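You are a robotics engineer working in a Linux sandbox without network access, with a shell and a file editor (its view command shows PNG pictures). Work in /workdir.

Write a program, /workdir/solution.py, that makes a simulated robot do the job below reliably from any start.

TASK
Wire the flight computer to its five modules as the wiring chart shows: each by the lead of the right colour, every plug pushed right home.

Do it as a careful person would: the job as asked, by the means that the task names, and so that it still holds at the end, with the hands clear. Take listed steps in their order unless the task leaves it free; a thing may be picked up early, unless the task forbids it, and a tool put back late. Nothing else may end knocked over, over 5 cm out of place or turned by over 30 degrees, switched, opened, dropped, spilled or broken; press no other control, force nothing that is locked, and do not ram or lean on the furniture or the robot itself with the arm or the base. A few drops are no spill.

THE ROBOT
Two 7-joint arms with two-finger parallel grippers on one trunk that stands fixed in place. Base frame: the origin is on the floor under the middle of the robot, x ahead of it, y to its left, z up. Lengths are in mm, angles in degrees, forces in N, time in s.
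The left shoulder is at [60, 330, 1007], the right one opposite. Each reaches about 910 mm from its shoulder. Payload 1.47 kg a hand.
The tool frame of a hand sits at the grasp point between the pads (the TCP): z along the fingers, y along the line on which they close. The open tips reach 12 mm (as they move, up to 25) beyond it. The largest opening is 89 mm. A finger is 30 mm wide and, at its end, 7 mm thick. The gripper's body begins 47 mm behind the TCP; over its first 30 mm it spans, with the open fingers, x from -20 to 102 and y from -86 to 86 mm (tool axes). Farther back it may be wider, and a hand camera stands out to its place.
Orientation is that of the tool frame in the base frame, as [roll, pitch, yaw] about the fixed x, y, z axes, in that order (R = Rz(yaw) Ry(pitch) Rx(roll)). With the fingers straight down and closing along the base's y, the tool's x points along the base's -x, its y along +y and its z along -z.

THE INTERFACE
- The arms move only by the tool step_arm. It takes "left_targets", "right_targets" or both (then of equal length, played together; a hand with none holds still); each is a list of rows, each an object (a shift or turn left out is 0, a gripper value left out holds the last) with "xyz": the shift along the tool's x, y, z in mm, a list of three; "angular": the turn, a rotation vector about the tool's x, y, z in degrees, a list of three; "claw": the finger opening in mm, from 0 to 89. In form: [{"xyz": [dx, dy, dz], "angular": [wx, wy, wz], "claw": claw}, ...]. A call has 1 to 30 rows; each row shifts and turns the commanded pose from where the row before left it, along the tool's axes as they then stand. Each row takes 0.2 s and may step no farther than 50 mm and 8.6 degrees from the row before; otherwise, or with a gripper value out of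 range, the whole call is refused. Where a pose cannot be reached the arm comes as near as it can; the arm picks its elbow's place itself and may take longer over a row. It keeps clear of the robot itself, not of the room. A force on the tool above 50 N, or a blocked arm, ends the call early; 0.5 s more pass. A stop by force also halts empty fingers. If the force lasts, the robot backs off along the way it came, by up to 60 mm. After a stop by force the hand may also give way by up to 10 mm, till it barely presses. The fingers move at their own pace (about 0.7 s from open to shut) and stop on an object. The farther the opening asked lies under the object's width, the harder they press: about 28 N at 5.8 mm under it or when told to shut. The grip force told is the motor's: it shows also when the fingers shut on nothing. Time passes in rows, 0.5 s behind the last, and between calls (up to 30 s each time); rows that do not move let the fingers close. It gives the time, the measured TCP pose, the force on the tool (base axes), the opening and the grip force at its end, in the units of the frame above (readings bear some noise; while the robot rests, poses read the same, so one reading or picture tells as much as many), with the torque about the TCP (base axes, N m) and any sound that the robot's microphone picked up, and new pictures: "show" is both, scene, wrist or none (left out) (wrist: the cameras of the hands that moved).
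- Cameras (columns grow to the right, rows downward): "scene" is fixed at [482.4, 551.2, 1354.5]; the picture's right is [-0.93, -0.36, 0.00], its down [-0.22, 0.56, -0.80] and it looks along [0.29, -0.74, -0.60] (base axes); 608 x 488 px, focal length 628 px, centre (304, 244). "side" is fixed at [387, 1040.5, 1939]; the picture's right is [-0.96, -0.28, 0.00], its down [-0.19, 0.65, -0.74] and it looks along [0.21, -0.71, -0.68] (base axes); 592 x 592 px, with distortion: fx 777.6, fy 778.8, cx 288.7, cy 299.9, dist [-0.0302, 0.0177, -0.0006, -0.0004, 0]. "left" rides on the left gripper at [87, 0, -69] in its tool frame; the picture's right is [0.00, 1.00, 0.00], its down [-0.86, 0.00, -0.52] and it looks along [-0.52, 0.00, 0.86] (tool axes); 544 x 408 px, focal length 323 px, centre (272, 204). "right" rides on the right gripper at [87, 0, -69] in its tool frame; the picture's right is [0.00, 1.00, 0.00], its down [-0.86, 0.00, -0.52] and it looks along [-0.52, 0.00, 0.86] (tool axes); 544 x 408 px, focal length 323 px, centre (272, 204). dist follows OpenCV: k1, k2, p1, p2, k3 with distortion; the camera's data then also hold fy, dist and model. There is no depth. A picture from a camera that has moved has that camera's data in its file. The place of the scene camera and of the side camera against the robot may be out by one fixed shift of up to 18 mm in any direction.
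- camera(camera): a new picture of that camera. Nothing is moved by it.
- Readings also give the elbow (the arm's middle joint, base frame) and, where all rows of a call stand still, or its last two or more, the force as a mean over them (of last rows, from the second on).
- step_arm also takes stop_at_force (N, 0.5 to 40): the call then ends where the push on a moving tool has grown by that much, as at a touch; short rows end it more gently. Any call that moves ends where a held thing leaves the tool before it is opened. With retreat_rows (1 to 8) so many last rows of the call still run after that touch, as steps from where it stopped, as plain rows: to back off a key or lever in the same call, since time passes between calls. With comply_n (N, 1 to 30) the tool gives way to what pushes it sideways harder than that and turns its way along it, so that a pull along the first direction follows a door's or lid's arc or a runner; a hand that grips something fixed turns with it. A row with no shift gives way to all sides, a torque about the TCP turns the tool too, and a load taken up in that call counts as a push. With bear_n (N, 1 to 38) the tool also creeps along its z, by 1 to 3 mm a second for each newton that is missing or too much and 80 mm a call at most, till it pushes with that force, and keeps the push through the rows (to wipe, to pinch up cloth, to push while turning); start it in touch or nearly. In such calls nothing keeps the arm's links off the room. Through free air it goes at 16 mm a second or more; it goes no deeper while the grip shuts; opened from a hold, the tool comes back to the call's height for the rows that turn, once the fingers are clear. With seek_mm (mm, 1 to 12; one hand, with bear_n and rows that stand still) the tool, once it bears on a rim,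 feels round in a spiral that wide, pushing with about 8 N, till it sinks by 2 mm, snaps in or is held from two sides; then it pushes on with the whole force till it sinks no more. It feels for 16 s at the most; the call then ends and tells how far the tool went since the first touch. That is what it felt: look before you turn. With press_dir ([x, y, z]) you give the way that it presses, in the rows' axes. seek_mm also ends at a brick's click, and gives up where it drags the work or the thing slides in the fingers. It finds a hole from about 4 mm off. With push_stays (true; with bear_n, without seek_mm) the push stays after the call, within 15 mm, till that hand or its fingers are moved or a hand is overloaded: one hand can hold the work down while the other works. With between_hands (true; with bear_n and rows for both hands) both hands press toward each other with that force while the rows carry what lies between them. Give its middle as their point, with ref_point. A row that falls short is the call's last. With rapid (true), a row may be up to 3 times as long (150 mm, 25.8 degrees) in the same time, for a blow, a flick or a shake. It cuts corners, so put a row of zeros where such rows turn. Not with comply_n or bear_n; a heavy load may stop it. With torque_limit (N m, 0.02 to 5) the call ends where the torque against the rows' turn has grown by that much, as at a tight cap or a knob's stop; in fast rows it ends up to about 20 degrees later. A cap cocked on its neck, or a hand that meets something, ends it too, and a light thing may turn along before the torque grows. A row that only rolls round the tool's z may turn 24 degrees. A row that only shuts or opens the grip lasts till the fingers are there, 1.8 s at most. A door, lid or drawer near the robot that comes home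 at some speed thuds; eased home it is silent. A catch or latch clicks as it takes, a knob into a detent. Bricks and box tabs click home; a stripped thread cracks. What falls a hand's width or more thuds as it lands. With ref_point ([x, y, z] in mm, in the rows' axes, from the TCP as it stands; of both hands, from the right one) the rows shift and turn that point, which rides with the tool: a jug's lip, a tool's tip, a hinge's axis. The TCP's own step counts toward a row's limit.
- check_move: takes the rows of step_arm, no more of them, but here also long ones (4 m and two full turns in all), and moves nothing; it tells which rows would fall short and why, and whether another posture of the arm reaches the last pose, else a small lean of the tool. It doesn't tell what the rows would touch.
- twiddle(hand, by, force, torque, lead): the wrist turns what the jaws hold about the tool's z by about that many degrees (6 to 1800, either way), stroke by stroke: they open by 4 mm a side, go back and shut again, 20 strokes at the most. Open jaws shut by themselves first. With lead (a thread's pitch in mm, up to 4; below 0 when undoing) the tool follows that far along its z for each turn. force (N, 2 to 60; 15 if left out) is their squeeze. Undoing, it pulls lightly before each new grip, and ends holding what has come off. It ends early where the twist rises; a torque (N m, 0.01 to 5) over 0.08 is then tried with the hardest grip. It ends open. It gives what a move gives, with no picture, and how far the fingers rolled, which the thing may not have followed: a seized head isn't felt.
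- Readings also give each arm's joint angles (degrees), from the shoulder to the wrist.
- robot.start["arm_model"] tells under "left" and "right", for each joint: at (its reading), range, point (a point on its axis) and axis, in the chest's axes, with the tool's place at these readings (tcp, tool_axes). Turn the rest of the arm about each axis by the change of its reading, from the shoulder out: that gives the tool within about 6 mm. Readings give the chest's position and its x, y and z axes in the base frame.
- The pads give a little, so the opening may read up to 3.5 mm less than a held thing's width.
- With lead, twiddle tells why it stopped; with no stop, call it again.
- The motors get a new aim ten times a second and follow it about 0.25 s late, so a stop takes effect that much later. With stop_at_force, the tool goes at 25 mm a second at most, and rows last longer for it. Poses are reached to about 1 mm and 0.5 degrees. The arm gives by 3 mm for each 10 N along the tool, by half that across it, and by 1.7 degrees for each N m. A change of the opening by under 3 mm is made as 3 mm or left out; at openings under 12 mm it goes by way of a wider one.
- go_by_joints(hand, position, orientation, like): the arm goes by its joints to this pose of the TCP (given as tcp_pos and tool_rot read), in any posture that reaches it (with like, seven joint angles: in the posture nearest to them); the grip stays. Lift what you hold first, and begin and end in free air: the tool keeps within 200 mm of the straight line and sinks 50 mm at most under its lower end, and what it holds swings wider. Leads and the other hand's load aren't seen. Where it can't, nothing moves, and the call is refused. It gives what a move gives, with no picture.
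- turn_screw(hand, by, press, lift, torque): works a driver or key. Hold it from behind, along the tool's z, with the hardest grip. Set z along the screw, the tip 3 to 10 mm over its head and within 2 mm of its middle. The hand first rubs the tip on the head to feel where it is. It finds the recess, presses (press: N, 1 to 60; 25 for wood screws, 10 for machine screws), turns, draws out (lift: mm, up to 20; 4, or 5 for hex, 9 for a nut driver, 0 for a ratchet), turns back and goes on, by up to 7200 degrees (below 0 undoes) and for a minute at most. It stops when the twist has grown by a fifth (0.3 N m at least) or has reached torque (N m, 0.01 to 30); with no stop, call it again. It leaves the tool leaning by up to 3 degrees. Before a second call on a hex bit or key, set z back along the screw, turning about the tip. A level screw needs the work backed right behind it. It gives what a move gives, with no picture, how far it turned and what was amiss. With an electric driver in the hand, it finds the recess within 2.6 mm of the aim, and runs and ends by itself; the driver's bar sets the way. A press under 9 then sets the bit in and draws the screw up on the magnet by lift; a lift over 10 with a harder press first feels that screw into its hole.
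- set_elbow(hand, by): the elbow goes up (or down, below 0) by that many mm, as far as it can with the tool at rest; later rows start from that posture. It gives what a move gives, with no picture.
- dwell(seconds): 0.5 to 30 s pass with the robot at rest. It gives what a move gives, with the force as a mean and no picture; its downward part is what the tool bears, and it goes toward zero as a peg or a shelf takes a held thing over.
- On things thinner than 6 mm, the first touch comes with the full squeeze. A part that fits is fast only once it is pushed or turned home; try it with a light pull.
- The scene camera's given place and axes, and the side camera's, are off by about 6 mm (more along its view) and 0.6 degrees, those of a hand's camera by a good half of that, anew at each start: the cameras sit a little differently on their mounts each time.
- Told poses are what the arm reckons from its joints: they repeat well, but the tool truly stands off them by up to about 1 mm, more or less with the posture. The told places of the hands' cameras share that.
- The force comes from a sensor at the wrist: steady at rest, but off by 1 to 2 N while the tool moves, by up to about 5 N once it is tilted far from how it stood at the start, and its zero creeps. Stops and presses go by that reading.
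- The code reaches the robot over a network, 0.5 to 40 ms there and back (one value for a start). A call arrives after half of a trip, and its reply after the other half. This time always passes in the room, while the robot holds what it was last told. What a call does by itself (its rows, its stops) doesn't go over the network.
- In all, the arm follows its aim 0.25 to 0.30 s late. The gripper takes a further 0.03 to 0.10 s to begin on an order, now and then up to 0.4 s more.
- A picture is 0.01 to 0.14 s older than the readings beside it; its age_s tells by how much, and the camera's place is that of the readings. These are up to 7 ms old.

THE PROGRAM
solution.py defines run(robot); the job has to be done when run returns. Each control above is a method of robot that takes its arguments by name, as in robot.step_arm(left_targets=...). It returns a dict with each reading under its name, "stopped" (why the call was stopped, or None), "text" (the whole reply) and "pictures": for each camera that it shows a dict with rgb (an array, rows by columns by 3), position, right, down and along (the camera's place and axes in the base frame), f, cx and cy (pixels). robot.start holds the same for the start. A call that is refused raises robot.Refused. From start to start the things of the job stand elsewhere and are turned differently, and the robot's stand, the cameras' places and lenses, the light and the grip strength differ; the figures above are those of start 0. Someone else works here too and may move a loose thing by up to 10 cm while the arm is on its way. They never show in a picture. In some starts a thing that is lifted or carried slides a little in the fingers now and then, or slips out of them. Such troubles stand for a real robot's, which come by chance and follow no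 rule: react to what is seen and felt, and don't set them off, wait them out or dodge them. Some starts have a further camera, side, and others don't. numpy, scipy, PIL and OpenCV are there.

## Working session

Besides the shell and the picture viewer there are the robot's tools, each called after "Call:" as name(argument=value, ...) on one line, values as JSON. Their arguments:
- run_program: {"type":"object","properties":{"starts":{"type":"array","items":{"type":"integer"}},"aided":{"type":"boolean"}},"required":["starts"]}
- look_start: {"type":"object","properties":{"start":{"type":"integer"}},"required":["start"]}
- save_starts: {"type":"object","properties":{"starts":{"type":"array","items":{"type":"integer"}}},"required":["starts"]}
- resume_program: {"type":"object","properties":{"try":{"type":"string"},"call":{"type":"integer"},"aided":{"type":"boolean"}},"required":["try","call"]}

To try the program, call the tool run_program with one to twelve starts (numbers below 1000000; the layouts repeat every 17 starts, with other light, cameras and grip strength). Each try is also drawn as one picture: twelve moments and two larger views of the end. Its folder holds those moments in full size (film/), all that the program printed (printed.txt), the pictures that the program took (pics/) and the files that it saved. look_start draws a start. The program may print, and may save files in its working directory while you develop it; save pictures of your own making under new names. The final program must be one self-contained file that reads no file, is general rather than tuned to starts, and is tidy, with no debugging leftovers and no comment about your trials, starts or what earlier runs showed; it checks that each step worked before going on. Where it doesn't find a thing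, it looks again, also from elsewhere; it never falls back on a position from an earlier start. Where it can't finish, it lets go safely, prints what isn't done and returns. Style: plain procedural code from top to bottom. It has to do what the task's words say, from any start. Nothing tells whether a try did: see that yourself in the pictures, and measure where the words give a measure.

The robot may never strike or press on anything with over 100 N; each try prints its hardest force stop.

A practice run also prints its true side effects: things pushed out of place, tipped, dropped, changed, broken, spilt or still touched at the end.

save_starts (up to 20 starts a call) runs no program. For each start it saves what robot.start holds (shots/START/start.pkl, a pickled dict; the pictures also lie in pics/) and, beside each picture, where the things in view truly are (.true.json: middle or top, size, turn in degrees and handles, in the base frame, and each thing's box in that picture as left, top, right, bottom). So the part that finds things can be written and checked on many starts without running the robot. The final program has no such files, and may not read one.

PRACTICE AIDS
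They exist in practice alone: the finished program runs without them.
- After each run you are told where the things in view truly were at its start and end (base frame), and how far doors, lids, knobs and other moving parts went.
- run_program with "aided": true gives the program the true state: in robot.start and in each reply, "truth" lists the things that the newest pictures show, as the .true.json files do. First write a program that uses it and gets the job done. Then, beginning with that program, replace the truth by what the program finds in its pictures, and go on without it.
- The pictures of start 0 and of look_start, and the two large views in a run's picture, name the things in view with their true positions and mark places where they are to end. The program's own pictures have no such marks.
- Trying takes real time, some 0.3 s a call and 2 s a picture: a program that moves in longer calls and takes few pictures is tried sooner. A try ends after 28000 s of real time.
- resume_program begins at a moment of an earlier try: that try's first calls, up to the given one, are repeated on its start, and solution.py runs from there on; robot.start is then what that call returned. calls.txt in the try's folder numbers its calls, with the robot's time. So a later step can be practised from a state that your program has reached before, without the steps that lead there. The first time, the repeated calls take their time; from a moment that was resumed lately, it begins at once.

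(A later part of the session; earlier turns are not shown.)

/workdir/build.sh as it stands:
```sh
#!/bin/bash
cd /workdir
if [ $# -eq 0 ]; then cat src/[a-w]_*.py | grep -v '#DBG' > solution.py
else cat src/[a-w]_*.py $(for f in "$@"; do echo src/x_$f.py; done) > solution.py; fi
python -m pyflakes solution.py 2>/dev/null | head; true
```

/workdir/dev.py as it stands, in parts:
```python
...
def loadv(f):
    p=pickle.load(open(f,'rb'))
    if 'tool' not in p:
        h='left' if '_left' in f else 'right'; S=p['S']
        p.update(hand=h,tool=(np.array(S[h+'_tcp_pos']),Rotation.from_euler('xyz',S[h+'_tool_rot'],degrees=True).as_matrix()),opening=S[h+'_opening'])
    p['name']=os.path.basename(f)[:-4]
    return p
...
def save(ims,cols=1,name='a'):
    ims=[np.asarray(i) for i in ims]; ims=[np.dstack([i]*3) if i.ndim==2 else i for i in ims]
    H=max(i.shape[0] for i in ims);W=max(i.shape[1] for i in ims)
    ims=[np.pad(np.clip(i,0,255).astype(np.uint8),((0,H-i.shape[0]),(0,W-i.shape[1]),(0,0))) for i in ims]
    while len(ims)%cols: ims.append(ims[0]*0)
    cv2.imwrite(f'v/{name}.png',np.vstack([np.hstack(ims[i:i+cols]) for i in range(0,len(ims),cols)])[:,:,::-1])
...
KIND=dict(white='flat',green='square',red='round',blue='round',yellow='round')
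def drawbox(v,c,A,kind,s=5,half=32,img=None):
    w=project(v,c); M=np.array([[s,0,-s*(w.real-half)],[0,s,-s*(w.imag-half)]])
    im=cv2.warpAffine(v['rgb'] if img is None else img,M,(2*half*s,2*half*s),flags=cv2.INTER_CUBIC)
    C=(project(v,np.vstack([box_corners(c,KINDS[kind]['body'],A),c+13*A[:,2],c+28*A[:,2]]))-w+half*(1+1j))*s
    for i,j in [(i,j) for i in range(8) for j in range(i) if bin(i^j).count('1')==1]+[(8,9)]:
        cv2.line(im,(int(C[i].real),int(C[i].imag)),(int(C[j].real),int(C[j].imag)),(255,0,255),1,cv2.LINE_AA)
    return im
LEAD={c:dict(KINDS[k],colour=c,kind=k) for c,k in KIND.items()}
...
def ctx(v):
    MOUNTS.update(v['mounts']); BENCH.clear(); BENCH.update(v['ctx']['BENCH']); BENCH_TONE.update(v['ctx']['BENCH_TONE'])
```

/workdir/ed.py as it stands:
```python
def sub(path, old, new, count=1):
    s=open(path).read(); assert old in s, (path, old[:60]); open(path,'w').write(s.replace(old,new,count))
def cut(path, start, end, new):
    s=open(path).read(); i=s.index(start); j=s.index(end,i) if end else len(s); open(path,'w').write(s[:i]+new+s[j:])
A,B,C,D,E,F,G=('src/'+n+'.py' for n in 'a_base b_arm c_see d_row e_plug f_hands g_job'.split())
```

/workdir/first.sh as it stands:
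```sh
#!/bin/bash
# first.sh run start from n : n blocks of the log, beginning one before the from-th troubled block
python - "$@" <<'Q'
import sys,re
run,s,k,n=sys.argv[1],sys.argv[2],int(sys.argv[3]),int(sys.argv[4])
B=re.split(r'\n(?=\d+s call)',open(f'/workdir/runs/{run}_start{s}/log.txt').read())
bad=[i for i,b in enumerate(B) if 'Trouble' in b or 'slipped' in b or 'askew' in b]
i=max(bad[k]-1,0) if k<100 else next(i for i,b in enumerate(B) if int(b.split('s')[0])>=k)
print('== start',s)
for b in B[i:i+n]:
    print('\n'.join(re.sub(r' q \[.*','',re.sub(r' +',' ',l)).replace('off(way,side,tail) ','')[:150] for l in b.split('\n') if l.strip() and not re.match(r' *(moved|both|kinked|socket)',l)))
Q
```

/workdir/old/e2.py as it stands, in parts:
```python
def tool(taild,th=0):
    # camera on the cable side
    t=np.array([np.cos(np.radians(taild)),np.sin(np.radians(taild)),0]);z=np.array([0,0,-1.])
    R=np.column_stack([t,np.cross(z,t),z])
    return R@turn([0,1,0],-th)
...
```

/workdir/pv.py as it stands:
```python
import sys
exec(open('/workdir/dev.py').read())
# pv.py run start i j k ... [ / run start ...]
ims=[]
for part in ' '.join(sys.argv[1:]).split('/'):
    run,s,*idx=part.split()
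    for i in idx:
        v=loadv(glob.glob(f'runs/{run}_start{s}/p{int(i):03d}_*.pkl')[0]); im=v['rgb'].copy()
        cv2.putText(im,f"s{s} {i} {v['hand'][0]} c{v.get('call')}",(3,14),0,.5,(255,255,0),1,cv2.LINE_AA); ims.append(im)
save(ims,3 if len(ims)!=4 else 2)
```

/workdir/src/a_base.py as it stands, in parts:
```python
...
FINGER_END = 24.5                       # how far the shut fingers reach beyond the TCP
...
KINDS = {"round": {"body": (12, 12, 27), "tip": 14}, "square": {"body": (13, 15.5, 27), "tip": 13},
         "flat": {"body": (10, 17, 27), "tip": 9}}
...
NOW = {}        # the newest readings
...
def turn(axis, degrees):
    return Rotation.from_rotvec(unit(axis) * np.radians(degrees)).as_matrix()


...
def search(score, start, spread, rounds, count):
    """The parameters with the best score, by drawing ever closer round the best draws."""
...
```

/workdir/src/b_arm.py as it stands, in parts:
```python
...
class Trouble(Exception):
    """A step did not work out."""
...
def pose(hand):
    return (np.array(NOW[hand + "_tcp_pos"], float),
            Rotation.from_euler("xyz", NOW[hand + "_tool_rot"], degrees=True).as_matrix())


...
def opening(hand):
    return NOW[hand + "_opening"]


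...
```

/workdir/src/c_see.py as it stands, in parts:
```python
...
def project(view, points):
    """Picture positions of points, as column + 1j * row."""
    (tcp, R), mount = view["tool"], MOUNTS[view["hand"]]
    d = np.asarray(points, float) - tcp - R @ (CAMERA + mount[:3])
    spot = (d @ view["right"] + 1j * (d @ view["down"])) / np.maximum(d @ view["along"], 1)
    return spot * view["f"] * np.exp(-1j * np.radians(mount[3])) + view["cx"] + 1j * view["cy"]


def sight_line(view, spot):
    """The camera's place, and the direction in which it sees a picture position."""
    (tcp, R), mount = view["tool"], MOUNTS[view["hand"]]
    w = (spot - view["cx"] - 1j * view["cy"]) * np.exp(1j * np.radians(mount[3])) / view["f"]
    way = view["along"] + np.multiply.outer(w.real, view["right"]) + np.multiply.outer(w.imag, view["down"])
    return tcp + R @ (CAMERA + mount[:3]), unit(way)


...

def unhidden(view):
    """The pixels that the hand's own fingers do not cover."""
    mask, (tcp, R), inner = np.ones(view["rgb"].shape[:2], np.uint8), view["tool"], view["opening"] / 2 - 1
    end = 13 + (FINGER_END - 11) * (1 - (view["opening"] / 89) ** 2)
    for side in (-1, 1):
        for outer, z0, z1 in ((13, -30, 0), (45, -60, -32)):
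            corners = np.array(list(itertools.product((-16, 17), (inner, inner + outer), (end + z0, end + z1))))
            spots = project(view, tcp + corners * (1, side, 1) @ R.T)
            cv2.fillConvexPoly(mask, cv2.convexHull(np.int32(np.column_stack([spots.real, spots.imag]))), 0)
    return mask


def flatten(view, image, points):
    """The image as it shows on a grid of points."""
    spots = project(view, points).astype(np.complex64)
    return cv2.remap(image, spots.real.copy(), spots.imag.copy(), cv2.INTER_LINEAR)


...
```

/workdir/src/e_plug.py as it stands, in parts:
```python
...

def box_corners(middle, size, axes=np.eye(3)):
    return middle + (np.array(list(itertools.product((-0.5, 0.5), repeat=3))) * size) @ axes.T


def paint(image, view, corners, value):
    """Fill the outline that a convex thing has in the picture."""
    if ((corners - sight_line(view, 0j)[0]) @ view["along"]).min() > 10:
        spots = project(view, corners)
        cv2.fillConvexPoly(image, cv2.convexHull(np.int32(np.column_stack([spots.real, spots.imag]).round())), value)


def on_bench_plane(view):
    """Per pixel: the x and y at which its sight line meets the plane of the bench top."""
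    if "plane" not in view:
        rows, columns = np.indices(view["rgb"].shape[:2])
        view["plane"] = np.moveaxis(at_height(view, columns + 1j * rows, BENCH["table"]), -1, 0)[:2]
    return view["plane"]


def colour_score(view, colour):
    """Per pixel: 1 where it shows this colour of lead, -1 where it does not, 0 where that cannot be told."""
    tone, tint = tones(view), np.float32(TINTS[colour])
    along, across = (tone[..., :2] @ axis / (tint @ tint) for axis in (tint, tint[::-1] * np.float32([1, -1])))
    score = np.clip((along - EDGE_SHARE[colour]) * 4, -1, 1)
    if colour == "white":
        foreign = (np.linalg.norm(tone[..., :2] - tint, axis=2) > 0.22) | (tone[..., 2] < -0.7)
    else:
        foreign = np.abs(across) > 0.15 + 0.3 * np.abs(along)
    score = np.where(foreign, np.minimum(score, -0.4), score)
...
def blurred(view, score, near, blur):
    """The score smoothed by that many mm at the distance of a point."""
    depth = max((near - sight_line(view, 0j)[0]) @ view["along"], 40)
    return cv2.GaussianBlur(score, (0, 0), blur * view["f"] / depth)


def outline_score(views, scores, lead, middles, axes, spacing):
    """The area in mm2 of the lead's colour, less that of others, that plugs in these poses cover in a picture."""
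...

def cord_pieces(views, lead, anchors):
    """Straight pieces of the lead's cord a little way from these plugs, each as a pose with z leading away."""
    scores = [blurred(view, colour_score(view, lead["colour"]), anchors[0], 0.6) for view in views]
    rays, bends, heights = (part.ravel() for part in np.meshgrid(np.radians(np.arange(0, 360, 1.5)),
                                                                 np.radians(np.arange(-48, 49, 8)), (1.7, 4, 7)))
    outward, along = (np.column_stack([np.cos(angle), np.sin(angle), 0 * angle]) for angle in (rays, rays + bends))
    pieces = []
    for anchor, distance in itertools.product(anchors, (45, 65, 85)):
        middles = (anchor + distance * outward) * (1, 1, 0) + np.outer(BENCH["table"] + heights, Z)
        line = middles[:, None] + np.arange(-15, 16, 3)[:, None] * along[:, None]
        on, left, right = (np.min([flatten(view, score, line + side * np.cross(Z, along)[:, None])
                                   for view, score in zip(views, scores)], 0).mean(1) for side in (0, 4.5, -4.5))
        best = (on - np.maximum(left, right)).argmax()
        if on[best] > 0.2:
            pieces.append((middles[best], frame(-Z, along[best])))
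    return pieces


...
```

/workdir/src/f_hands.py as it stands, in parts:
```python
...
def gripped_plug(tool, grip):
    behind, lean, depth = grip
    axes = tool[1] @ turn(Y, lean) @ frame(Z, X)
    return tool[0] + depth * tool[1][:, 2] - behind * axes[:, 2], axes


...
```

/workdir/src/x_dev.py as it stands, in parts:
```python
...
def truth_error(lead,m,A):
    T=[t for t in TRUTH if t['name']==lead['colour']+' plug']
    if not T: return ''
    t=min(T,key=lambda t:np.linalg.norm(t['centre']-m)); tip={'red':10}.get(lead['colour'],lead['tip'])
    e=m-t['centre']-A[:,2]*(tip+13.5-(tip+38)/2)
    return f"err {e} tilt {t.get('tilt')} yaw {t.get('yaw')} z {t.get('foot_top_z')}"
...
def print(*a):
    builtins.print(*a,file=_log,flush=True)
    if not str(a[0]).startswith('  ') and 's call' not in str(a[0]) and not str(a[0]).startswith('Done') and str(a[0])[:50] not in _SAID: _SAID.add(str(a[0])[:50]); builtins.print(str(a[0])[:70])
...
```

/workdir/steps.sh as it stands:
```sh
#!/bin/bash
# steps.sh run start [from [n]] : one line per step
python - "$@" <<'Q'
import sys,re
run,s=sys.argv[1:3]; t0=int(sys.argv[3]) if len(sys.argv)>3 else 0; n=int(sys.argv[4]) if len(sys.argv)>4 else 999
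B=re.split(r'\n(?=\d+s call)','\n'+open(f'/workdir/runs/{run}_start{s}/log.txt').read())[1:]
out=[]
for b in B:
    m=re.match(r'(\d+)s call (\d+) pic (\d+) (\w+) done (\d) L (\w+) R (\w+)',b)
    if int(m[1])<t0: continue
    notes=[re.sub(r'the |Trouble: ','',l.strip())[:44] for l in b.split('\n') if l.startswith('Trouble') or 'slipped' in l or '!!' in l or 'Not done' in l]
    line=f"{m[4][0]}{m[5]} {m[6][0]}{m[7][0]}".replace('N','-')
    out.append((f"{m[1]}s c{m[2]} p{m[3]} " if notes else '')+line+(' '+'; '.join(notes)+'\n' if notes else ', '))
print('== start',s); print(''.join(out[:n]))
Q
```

```bash
cd /workdir; ./steps.sh 025 8 0 60; ./steps.sh 025 10 0 60; for s in 1 19 2; do ./steps.sh 023 $s 0 50; done; cat > ins.py <<'E'
import re,sys,glob
# insertions: offsets in hand just before, and the outcome
for run in sys.argv[1:]:
  for f in sorted(glob.glob(f'runs/{run}_start*/log.txt')):
    B=re.split(r'\n(?=\d+s call)','\n'+open(f).read())[1:]; out=[]; bad=set()
    for b in B:
        m=re.match(r'(\d+)s call (\d+) pic (\d+) (\w+) done (\d)',b)
        if 'seek' in b and m[4] not in bad:
            i=re.search(r'tail\) \[(.*?)\] tilt (\w+) wanted (\d+)',b); ok=re.findall(r'snap (\w)',b)
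            v=[round(float(x)) for x in i[1].split()] if i else [0,0,0]
            odd=ok!=['T'] or max(map(abs,v))>3
            out.append(f"{m[4][0]}{m[5]}"+(f"{v} t{i and i[2]} {''.join(ok)} p{m[3]}" if odd else ''))
        if 'Trouble' in b or 'askew' in b: bad.add(m[4])
    print(f.split('/')[1],' '.join(out))
E
python ins.py 023 025
```

```text
== start 8
b0 --, b0 -f, b0 rf, b1 -f, b1 r-, w0 --, w0 f-, w0 fr, w1 f-, w1 -r, y0 --, y0 f-, y0 fr, y1 f-, y1 -r, r0 --, r0 -f, r0 rf, r1 -f, r1 r-, g0 --, g0 -c, g0 --, g0 f-, 678s c518 p98 g0 fr !! stopped 522 step_arm stopped in row 1 (ri; !! push snap False went [ -0.7  -2.6 -28.4] ; plug did not snap in; The green lead has slipped out of right hand
g0 f-, g0 fr, g1 f-, g1 -r, 
== start 10
b0 --, b0 -f, 117s c95 p22 b0 rf !! push snap False went [ 1.2  0.7 -8.7] F [; plug did not snap in
b0 cf, b0 -f, b0 rf, b1 -f, b1 r-, w0 --, w0 f-, w0 fr, w1 f-, w1 -r, y0 --, y0 f-, y0 fr, y1 f-, y1 -r, r0 --, r0 -f, r0 rf, r1 -f, 562s c444 p86 r1 r- !! push snap True went [  0.8   1.2 -20.9] F
g0 --, g0 -c, g0 --, g0 f-, g0 fr, g1 f-, g1 -r, 
== start 1
b0 --, b0 -f, b0 rf, b1 -f, b1 r-, w0 --, w0 f-, w0 fr, w1 f-, w1 f-, w1 -r, y0 --, y0 f-, y0 fr, y1 f-, y1 -r, r0 --, r0 -f, r0 rf, r0 cf, r0 -f, r0 rf, r1 -f, r1 r-, g0 --, g0 f-, g0 fr, g1 f-, g1 -r, 
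== start 19
b0 --, b0 -f, b0 rf, b1 -f, b1 r-, w0 --, w0 f-, w0 fr, w1 f-, w1 -r, y0 --, y0 f-, y0 fr, y1 f-, y1 -r, r0 --, r0 -f, r0 rf, r0 cf, r0 -f, r0 rf, r1 -f, r1 r-, g0 --, g0 f-, g0 fr, g1 f-, g1 -r, 
== start 2
b0 --, b0 -f, b0 rf, b1 -f, b1 r-, w0 --, w0 f-, w0 fr, w0 fc, w0 f-, w0 fr, w1 f-, w1 -r, 384s c296 p60 y0 -- !! stopped 322 step_arm stopped in row 4 (le
y0 c-, y0 --, y0 f-, y0 fr, y1 f-, y1 -r, r0 --, r0 -f, r0 rf, r0 cf, r0 -f, r0 rf, r1 -f, r1 r-, g0 --, g0 f-, g0 fr, g1 f-, g1 -r, 
023_start1 
023_start14 
023_start19 
023_start2 
023_start5 
023_start8 
025_start10 b0[-2, 0, -6] t6 FFi p22 w0 w1 y0[0, 0, -4] t1 T p63 y1 r0 r1[0, 0, -2] t0 FT p86 g0 g1
025_start13 b0 b1 w0 w1 y0 y1 r0
025_start14 b0 b1 w0 w1 y0 y1 r0[0, 0, -4] t0 T p81 g0 g1[0, 0, -4] t0 T p162
025_start3 b0 b1 w0 w1[2, -1, -16] t7 FT p43 y0[0, 0, -1] t3 FT p62 y1 r0 r1[-2, 1, -14] t5 FFi p83 g0 g1 y0 y1 g0
025_start5 b0 b1[-1, 0, -4] t1 T p26 y0[0, 0, -5] t9 FFi p122 r0 r1
025_start8 b0 b1 w0 w1 y0 y1 r0 r1 g0[16, 25, -22] t88 FFi p98
```

```bash
cd /workdir; ./first.sh 025 5 910 4; python pv.py 025 5 121 122 123 124 / 025 8 97 98
```

```text
== start 5
943s call 713 pic 122 yellow done 0 L front R rear
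 in right pic 122 [-0. -0.3 -5.4] tilt 9 wanted 0
 seek right snap False 17.2s went [ 0.9 0.9 -2.1] turned 0.6 open 12.0 F [-2. -0.8 6.6] ['uch: [-0.7, 1.1, -0.7]']
 !! push snap False went [ 0.4 0.4 -3.2] F [-4.2 -1. 26.7]
Trouble: the plug did not snap in
973s call 723 pic 123 yellow done 0 L front R carry
983s call 728 pic 123 yellow done 0 L front R None
Trouble: no plug is seen hanging
1000s call 743 pic 126 yellow done 0 L front R None
Trouble: no plug is seen hanging
```

View /workdir/v/a.png

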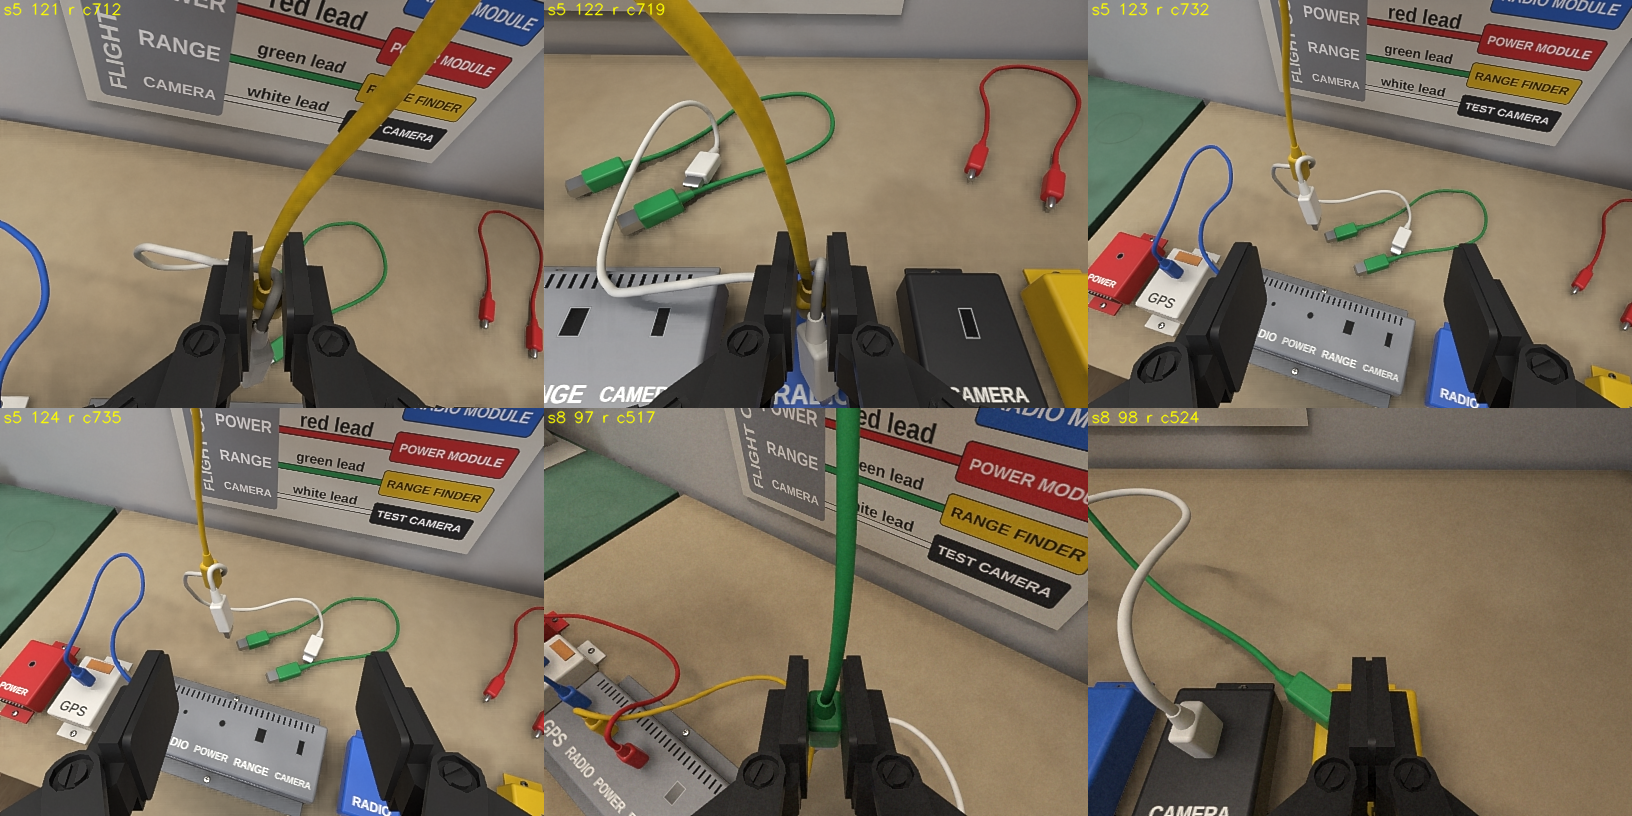

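```bash
cd /workdir; cat > ax.py <<'E'
import re,sys,glob,numpy as np
# axial offset (towards the tail) of the plug in the hand through the normal flow
for run in sys.argv[1:]:
  for f in sorted(glob.glob(f'runs/{run}_start*/log.txt')):
    B=re.split(r'\n(?=\d+s call)','\n'+open(f).read())[1:]; out={}; bad=set()
    for b in B:
        m=re.match(r'(\d+)s call (\d+) pic (\d+) (\w+) done (\d) L (\w+) R (\w+)',b)
        if m[4] in bad: continue
        vals=[float(x.split()[2]) for x in re.findall(r'tail\) \[(.*?)\]',b)]
        out.setdefault(m[4][0],[]).append('/'.join(f'{v:.0f}' for v in vals))
        if 'Trouble' in b or 'askew' in b: bad.add(m[4])
    print(f.split('/')[1],' | '.join(k+': '+' '.join(v[-5:]) for k,v in out.items()))
E
python ax.py 025
```

```text
025_start10 b: -1 -5 -6 | w: -1 -3 -3 -2/-3 -3 | y: -2 -4 -4 -2/-2 -2 | r: -2 0 -0 -2/-2 -2 | g: -1 -2 -3 -2/-2 -2
025_start13 b: -0 1 1 -1/0 -0 | w: -1 -0 -1 -0/-1 -2 | y: -2 -1 -0 -2/-2 -1 | r: -1 -0 -1 -2/-15 | g: -0  
025_start14 b: -0 2 2 -1/-0 -1 | w: -2 -1 -2 -2/-2 -2 | y: -2 -3 -2 -3/-3 -3 | r: -3 -3 -4 -4/-18 | g: -4 -2 -1 -4/-4 -4
025_start3 b: -1 1 2 -1/-1 -1 | w: -1 -2/-16 -16   | y: 0/-0 -3 -2 -0/-0 -0 | r: -2 -1 -1 -1/-14 -14 | g: -1 -0 2 1 -3
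025_start5 b: -3 -2 -2 -2/-4 -4 | w: 1 -2  | y: -6 -6 -5 | r: -1 -2 -2 -1/-1 -2 | g: -45  
025_start8 b: -2 -1 -2 -1/-2 -2 | w: -1 -2 -2 -1/-0 -0 | y: -2 -3 -3 -1/-0 -2 | r: -0 1 0 -0/0 -1 | g: -2  -1 -2 -22
```

```bash
cd /workdir; ./first.sh 025 5 500 1;  ./first.sh 025 5 600 6; python pv.py 025 5 64 66 79 82 96 97
```

```text
== start 5
505s call 384 pic 64 white done 0 L front R None
 hangs [615.6 -64. 934.2] off [-43.1 80.1 14.9] tail [-0.55, 0.05, 0.84] twist 74 awk 0.00 err [ 3.1 5.1 -2. ] tilt 36 yaw -98.0 z [913.0, 960.0]
 hangs [665.5 -63.7 920.2] off [6.7 0.4 0.9] tail [-0.38, -0.42, 0.83] twist -10 awk 0.00 err [2.1 1.8 1.1] tilt 36 yaw -17.0 z [896.0, 943.0]
Trouble: the right hand cannot reach [597. -70. 937.]
== start 5
610s call 467 pic 79 white done 0 L failed R None
 lay left [658.6 71.2 782.2] from [ 700.2 82.9 1175.8] x [0.86, 0.5, -0.14] cost 11 effort 14 19 edge False
624s call 474 pic 79 white done 0 L None R None
 seen [732.9 63.2 751.2] tail [-0.75, 0.63, -0.21] thin [-0.65, -0.76, 0.03] err [0.1 1.8 1.9] tilt 90 yaw -131.0 z [740.0, 758.0]
 seen [711. 45.6 751. ] tail [0.05, 0.98, -0.16] thin [0.99, -0.03, 0.14] err [1. 0.5 0.9] tilt 84 yaw 86.0 z [739.0, 761.0]
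 choice left front [-19.5 12. 19. ] at [711. 45.6 751. ] width 17 cost 16 way [-0.1, -0.16, -0.98]
 relook [-1.8 -0.3 -0.3] tail [0.08, 1.0, -0.01] share 0.18 err [ 0.3 0.2 -0.2] tilt 84 yaw 22.0 z [739.0, 762.0]
Trouble: the plug is no longer where it was
661s call 502 pic 84 white done 0 L None R None
 seen [733. 63.3 750.7] tail [-0.77, 0.63, -0.09] thin [-0.64, -0.75, 0.18] err [0.2 1.9 1.6] tilt 90 yaw -131.0 z [740.0, 758.0]
 seen [709.4 54.5 748.9] tail [-0.15, -0.99, -0.04] thin [-0.99, 0.15, 0.01] err [ 2.2 7.5 -1.1] tilt 84 yaw 76.0 z [739.0, 761.0]
 choice left front [-19.5 0. 19. ] at [733. 63.3 750.7] width 17 cost 33 way [0.17, 0.08, -0.98]
 relook [-0.2 -0.5 -0.7] tail [-0.75, 0.65, -0.06] share 0.72 err [0. 1.4 0.9] tilt 90 yaw -131.0 z [740.0, 758.0]
 shut 10.0 F [0.2 0.1 0.1]
 in left pic 89 [ 0.4 -0.2 -0.1] tilt 97 wanted 80
 !! askew left front 10.0
700s call 532 pic 90 white done 0 L carry R None
 lay left [699.3 36.6 781. ] from [ 695.3 -39.7 1178.1] x [0.87, -0.5, 0.0] cost 143 effort 37 13 edge True
720s call 542 pic 90 white done 0 L None R None
 seen [756.2 22.9 754.8] tail [0.15, 0.85, -0.5] thin [-0.62, 0.47, 0.63] err [ 0.4 0.7 -0.7] tilt 117 yaw -163.0 z [735.0, 774.0]
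 seen [697. 118.8 748.9] tail [0.36, -0.91, -0.21] thin [-0.09, -0.26, 0.96] err [ 0.4 1.9 -0.3] tilt 98 yaw 20.0 z [739.0, 758.0]
 choice left front [-19.5 0. 20.5] at [697. 118.8 748.9] width 17 cost -40 way [0.1, 0.26, -0.96]
 relook [-0.1 -0.2 -0.7] tail [0.35, -0.91, -0.21] share 0.66 err [ 0.3 1.6 -1. ] tilt 98 yaw 20.0 z [739.0, 758.0]
 shut 17.2 F [-0.2 0.5 0. ]
 in left pic 95 [-0.4 0.2 1.8] tilt 98 wanted 78
760s call 571 pic 96 white done 0 L front R None
Trouble: no plug is seen hanging
```

View /workdir/v/a.png

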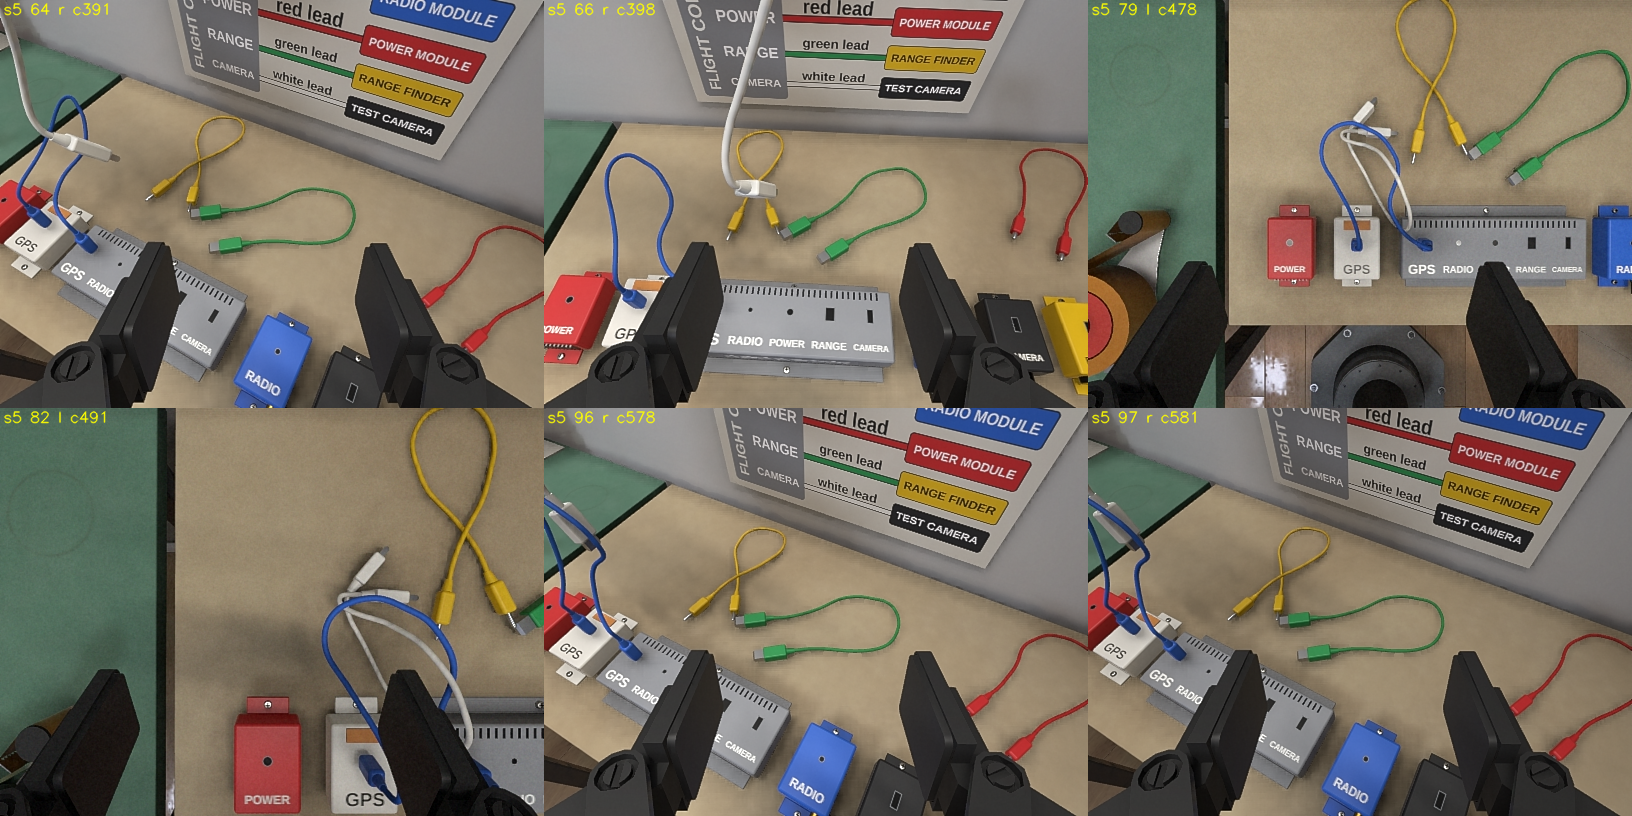

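```bash
cd /workdir; cp -r src old/v5_src
python - <<'E'
from ed import *
cut(C,'def unhidden(view):','def flatten(','''def box_corners(middle, size, axes=np.eye(3)):
    return middle + (np.array(list(itertools.product((-0.5, 0.5), repeat=3))) * size) @ axes.T


def paint(image, view, corners, value):
    """Fill the outline that a convex thing has in the picture."""
    if ((corners - sight_line(view, 0j)[0]) @ view["along"]).min() > 10:
        spots = project(view, corners)
        cv2.fillConvexPoly(image, cv2.convexHull(np.int32(np.column_stack([spots.real, spots.imag]).round())), value)


def finger_boxes(tool, gap, side):
    """The corners of two boxes that cover one finger of a hand that is opened to this gap."""
    inner, end = gap / 2 - 1, 13 + (FINGER_END - 11) * (1 - (gap / 89) ** 2)
    return [box_corners(tool[0] + tool[1] @ (0.5, side * (inner + thick / 2), end - back), (33, thick, 30), tool[1])
            for thick, back in ((13, 15), (45, 45))]


def unhidden(view):
    """The pixels that the hand's own fingers do not cover."""
    mask = np.ones(view["rgb"].shape[:2], np.uint8)
    for side in (-1, 1):
        for corners in finger_boxes(view["tool"], view["opening"], side):
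            paint(mask, view, corners, 0)
    return mask


''')
cut(E,'def box_corners(','def on_bench_plane(','')
sub(E,'def cord_pieces(','''def plug_in_hand(view, lead, hand, middle, axes):
    """The pose of a plug that may have slid or swung from this pose between the pads of a hand."""
    score, hidden = colour_score(view, lead["colour"]), np.zeros(view["rgb"].shape[:2], np.uint8)
    near_side = np.sign((sight_line(view, 0j)[0] - middle) @ pose(hand)[1][:, 1])
    for corners in finger_boxes(pose(hand), opening(hand), near_side):
        paint(hidden, view, corners, 1)
    score[(hidden > 0) & (score < 0.5)] = 0
    roll = turn(Z, 90 * (opening(hand) < np.mean(lead["body"][:2])))

    def moved(change):
        swung = axes @ Rotation.from_rotvec(change[..., 1, None] * Y, degrees=True).as_matrix()
        return middle + change * (1, 0, 1) @ axes.T, swung @ roll

    def fit(change, blur=0.9):
        area = outline_score([view], [blurred(view, score, middle, blur)], lead, *moved(change), 2.2 * blur)
        return area - np.abs(change) @ (1, 0.4, 1)

    tries = np.array(list(itertools.product(range(-16, 17, 4), range(-90, 91, 15), range(-28, 29, 4))), float)
    change, area = search(fit, tries[fit(tries, 1.6).argmax()], (2, 6, 2), 8, 100)
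    print(f'   slid {change} area {area:.0f}', truth_error(lead, *moved(change)))  #DBG
    if area < 25:
        raise Trouble(f"no plug is seen in the {hand} hand")
    return moved(change)


def cord_pieces(''')
E
./build.sh dev; cat dev.py; cat > t42.py <<'E'
exec(open('dev.py').read())
import re
LEADS={c:dict(KINDS[k],kind=k,colour=c) for c,k in dict(blue='round',yellow='round',red='round',white='flat',green='square').items()}
ims=[]
for f in sorted(glob.glob('runs/025_start*/log.txt')):
    B=re.split(r'\n(?=\d+s call)','\n'+open(f).read())[1:]; n=0
    for b in B:
        m=re.match(r'(\d+)s call (\d+) pic (\d+) (\w+) done (\d) L (\w+) R (\w+)',b)
        i=re.search(r'in (\w+) pic (\d+) off\(way,side,tail\) \[(.*?)\] tilt (\w+) wanted (\d+)',b)
        if i and ('taken' in b or 'missed' in b) and 'hangs' not in b and 'seen' not in b and n<8:
            v=loadv(glob.glob(f.replace('log.txt',f'p{int(i[2]):03d}_*.pkl'))[0])
            if v['hand']==i[1]: continue
            ctx(v); NOW.update(v['S']); H=v['ctx']['HELD'][i[1]]; n+=1
            mid,ax=gripped_plug(pose(i[1]),H['grip']); lead=LEADS[m[4]]
            try: m2,a2=plug_in_hand(v,lead,i[1],mid,ax)
            except Trouble as t: print(f[14:16],m[4],i[2],t,i[3],i[4],i[5]); continue
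            tr=np.array(i[3].split(),float); d=ax.T@(m2-mid)
            print(f[14:16],m[4][0],i[2],H['use'][0],'seen',d[[0,2]].round(1),'true',tr[[0,2]],'tilt',round(np.degrees(np.arccos(abs(a2[2,2])))),i[4],'/',i[5])
E
python t42.py 2>&1 | grep -v slid
```

```text
import pickle,glob,time,json,os,sys
for _f in sorted(glob.glob('/workdir/src/[a-w]_*.py')): exec(compile(open(_f).read(),_f,'exec'))
np.set_printoptions(precision=1,suppress=True,linewidth=200)
def loadv(f):
    p=pickle.load(open(f,'rb'))
    if 'tool' not in p:
        h='left' if '_left' in f else 'right'; S=p['S']
        p.update(hand=h,tool=(np.array(S[h+'_tcp_pos']),Rotation.from_euler('xyz',S[h+'_tool_rot'],degrees=True).as_matrix()),opening=S[h+'_opening'])
    p['name']=os.path.basename(f)[:-4]
    return p
def survey(s,run='013'):
    V=[loadv(f) for f in sorted(glob.glob(f'runs/{run}_start{s}/p[0-9]*.pkl'))]
    for h in HANDS: calibrate([v for v in V if v['hand']==h][:4])
    return V
def tag(V,t): return [v for v in V if v['name'].endswith(t)]
def save(ims,cols=1,name='a'):
    ims=[np.asarray(i) for i in ims]; ims=[np.dstack([i]*3) if i.ndim==2 else i for i in ims]
    H=max(i.shape[0] for i in ims);W=max(i.shape[1] for i in ims)
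    ims=[np.pad(np.clip(i,0,255).astype(np.uint8),((0,H-i.shape[0]),(0,W-i.shape[1]),(0,0))) for i in ims]
    while len(ims)%cols: ims.append(ims[0]*0)
    cv2.imwrite(f'v/{name}.png',np.vstack([np.hstack(ims[i:i+cols]) for i in range(0,len(ims),cols)])[:,:,::-1])
ST=[1,5,14,19,24,29,30,33]

def bench(V):
    BENCH_TONE.clear()
    for v in tag(V,'row'): learn_bench_tone(v)
    K=measure_sockets(rough_sockets(tag(V,'row')),tag(V,'row'),tag(V,'sock')); comp,mods=sort_sockets(K); note_bench(comp,mods); return comp,mods
KIND=dict(white='flat',green='square',red='round',blue='round',yellow='round')
def drawbox(v,c,A,kind,s=5,half=32,img=None):
    w=project(v,c); M=np.array([[s,0,-s*(w.real-half)],[0,s,-s*(w.imag-half)]])
    im=cv2.warpAffine(v['rgb'] if img is None else img,M,(2*half*s,2*half*s),flags=cv2.INTER_CUBIC)
    C=(project(v,np.vstack([box_corners(c,KINDS[kind]['body'],A),c+13*A[:,2],c+28*A[:,2]]))-w+half*(1+1j))*s
    for i,j in [(i,j) for i in range(8) for j in range(i) if bin(i^j).count('1')==1]+[(8,9)]:
        cv2.line(im,(int(C[i].real),int(C[i].imag)),(int(C[j].real),int(C[j].imag)),(255,0,255),1,cv2.LINE_AA)
    return im
LEAD={c:dict(KINDS[k],colour=c,kind=k) for c,k in KIND.items()}
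def runv(run):
    d=glob.glob(f'runs/{run}*')[0] if not run.startswith('runs') else run
    return [loadv(f) for f in sorted(glob.glob(d+'/p[0-9]*.pkl'))]
def ctx(v):
    MOUNTS.update(v['mounts']); BENCH.clear(); BENCH.update(v['ctx']['BENCH']); BENCH_TONE.update(v['ctx']['BENCH_TONE'])
Traceback (most recent call last):
  File "/workdir/t42.py", line 15, in <module>
    try: m2,a2=plug_in_hand(v,lead,i[1],mid,ax)
               ~~~~~~~~~~~~^^^^^^^^^^^^^^^^^^^^
  File "/workdir/src/e_plug.py", line 168, in plug_in_hand
NameError: name 'truth_error' is not defined
```

```bash
cd /workdir; echo "def truth_error(*a): return ''" >> dev.py; python t42.py 2>&1 | grep -v slid
```

```text
10 b 30 f seen [-1.6  1. ] true [ 0.1 -1.6] tilt 53 47 / 50
10 w 48 f seen [ 1.1 -5.8] true [ 1.8 -1.7] tilt 52 51 / 50
10 y 65 f seen [ 0.3 -1.5] true [ 2.1 -2.2] tilt 40 35 / 35
10 r 84 f seen [-0.8  0. ] true [ 0.8 -1.9] tilt 41 37 / 35
10 g 107 f seen [-2.  -0.6] true [ 0.  -1.6] tilt 54 47 / 50
13 b 29 f seen [ 0.6 -0. ] true [ 0.6 -1.2] tilt 53 48 / 50
13 w 46 f seen [-0.9 -3. ] true [ 0.3 -0.3] tilt 49 51 / 50
13 y 64 f seen [-0.5 -1.4] true [ 0.5 -1.8] tilt 39 34 / 35
13 r 84 f seen [ 0.  -1.1] true [ 0.5 -2.2] tilt 37 33 / 35
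13 r 86 c seen [-15.2 -14.6] true [-14. -15.] tilt 52 53 / 50
13 r 88 f seen [ 0.6 -8.2] true [  0.9 -13.8] tilt 46 43 / 50
13 r 91 c seen [ 1.1 12.8] true [-4.8  8.7] tilt 87 88 / 50
13 r 92 c seen [ 0.7 12.3] true [-4.3  9.5] tilt 88 88 / 50
14 b 27 f seen [0.3 1.4] true [ 2.1 -0.9] tilt 57 52 / 50
14 w 44 f seen [ 0.9 -5.8] true [ 2.3 -2.3] tilt 51 51 / 50
14 y 61 f seen [-0.3 -2.6] true [ 0.8 -2.7] tilt 38 34 / 35
14 r 83 f seen [-0.6 -0. ] true [ 0.4 -3.5] tilt 50 47 / 50
14 r 85 c seen [ -9.2 -14.6] true [ -9.5 -19.3] tilt 52 47 / 49
14 r 87 f seen [-1.4 -9.8] true [  0.5 -17.1] tilt 49 46 / 50
14 r 89 c seen [ -0.1 -13.6] true [ -0.2 -18.2] tilt 50 48 / 50
14 r 91 f seen [ 0.3 -9.7] true [  2.2 -16.7] tilt 51 48 / 51
3/ b 24 f seen [-0.7  0. ] true [ 0.7 -1.4] tilt 56 50 / 50
3/ w 41 f seen [-1.3 -0. ] true [ 1.6 -2.4] tilt 41 48 / 50
3/ y 64 f seen [-0.7 -2.6] true [-0.1 -3.2] tilt 32 32 / 35
3/ r 81 f seen [-0.5 -0.1] true [ 0.8 -0.9] tilt 36 32 / 35
3/ r 84 c seen [-0.3 -9.3] true [ -0.8 -12. ] tilt 50 48 / 50
3/ r 86 f seen [  5.2 -13.3] true [  1.5 -12.5] tilt 43 47 / 50
3/ r 89 c seen [-2.  -7.8] true [-3.3 -8.6] tilt 55 52 / 50
3/ r 91 f seen [ 1. -9.] true [ 0.  -9.6] tilt 49 50 / 50
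5/ b 24 f seen [ 0.  -1.2] true [ 1.5 -2.5] tilt 51 45 / 50
5/ w 58 f seen [10.6 -7.9] true [ 11.9 -10.4] tilt 38 135 / 50
5/ w 59 f seen [10.6 -7.9] true [ 11.8 -10.3] tilt 37 135 / 50
5/ w 60 f seen [10.6 -7.8] true [ 12.  -10.3] tilt 38 135 / 50
5/ w 61 f seen [10.5 -7.8] true [ 12.  -10.3] tilt 39 135 / 50
5/ w 62 r seen [-3.7 -2.7] true [-1.8 -0.3] tilt 55 50 / 50
5/ y 174 f seen [-4.1  1.8] true [-2.1  2.5] tilt 29 26 / 35
5/ r 191 f seen [-0.4 -0.1] true [ 0.4 -1.4] tilt 37 33 / 35
8/ b 26 f seen [ 1.3 -0.6] true [ 1.3 -0.9] tilt 56 52 / 50
8/ w 43 f seen [1.3 0. ] true [ 1.2 -0.7] tilt 51 50 / 50
8/ y 60 f seen [-0.6 -0.6] true [-0.5 -1.3] tilt 38 33 / 35
8/ r 77 f seen [-0.7 -0. ] true [-0.6 -0.1] tilt 38 33 / 35
8/ g 106 f seen [-0.6  0.4] true [-0.1 -0.8] tilt 52 52 / 50
```

```bash
cd /workdir; cat > t43.py <<'E'
exec(open('dev.py').read())
ims=[]
for s,p,c,h in ((14,44,'white','left'),(10,48,'white','left'),(3,41,'white','left'),(14,87,'red','right'),(14,83,'red','right'),(14,85,'red','left'),(5,58,'white','left'),(5,62,'white','right')):
    v=loadv(glob.glob(f'runs/025_start{s}/p{p:03d}_*.pkl')[0]); ctx(v); NOW.update(v['S']); H=v['ctx']['HELD'][h]
    mid,ax=gripped_plug(pose(h),H['grip']); m2,a2=plug_in_hand(v,LEAD[c],h,mid,ax)
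    ims.append(drawbox(v,m2,a2,KIND[c],4,48))
    sc=colour_score(v,c); ims.append(drawbox(v,m2,a2,KIND[c],4,48,np.dstack([np.uint8(sc*120+127)]*3)))
save(ims,4)
E
python t43.py
```

```text
   slid [ 0.9  1.8 -5.8] area 102 
   slid [ 1.1  2.3 -5.8] area 123 
   slid [-1.3 -8.9 -0. ] area 44 
   slid [-1.4 -1.2 -9.8] area 151 
   slid [-0.6 -0.3 -0. ] area 242 
   slid [ -9.2  16.9 -14.6] area 219 
   slid [ 10.6 -88.6  -7.9] area 309 
   slid [ -3.7 -27.7  -2.7] area 179 
```

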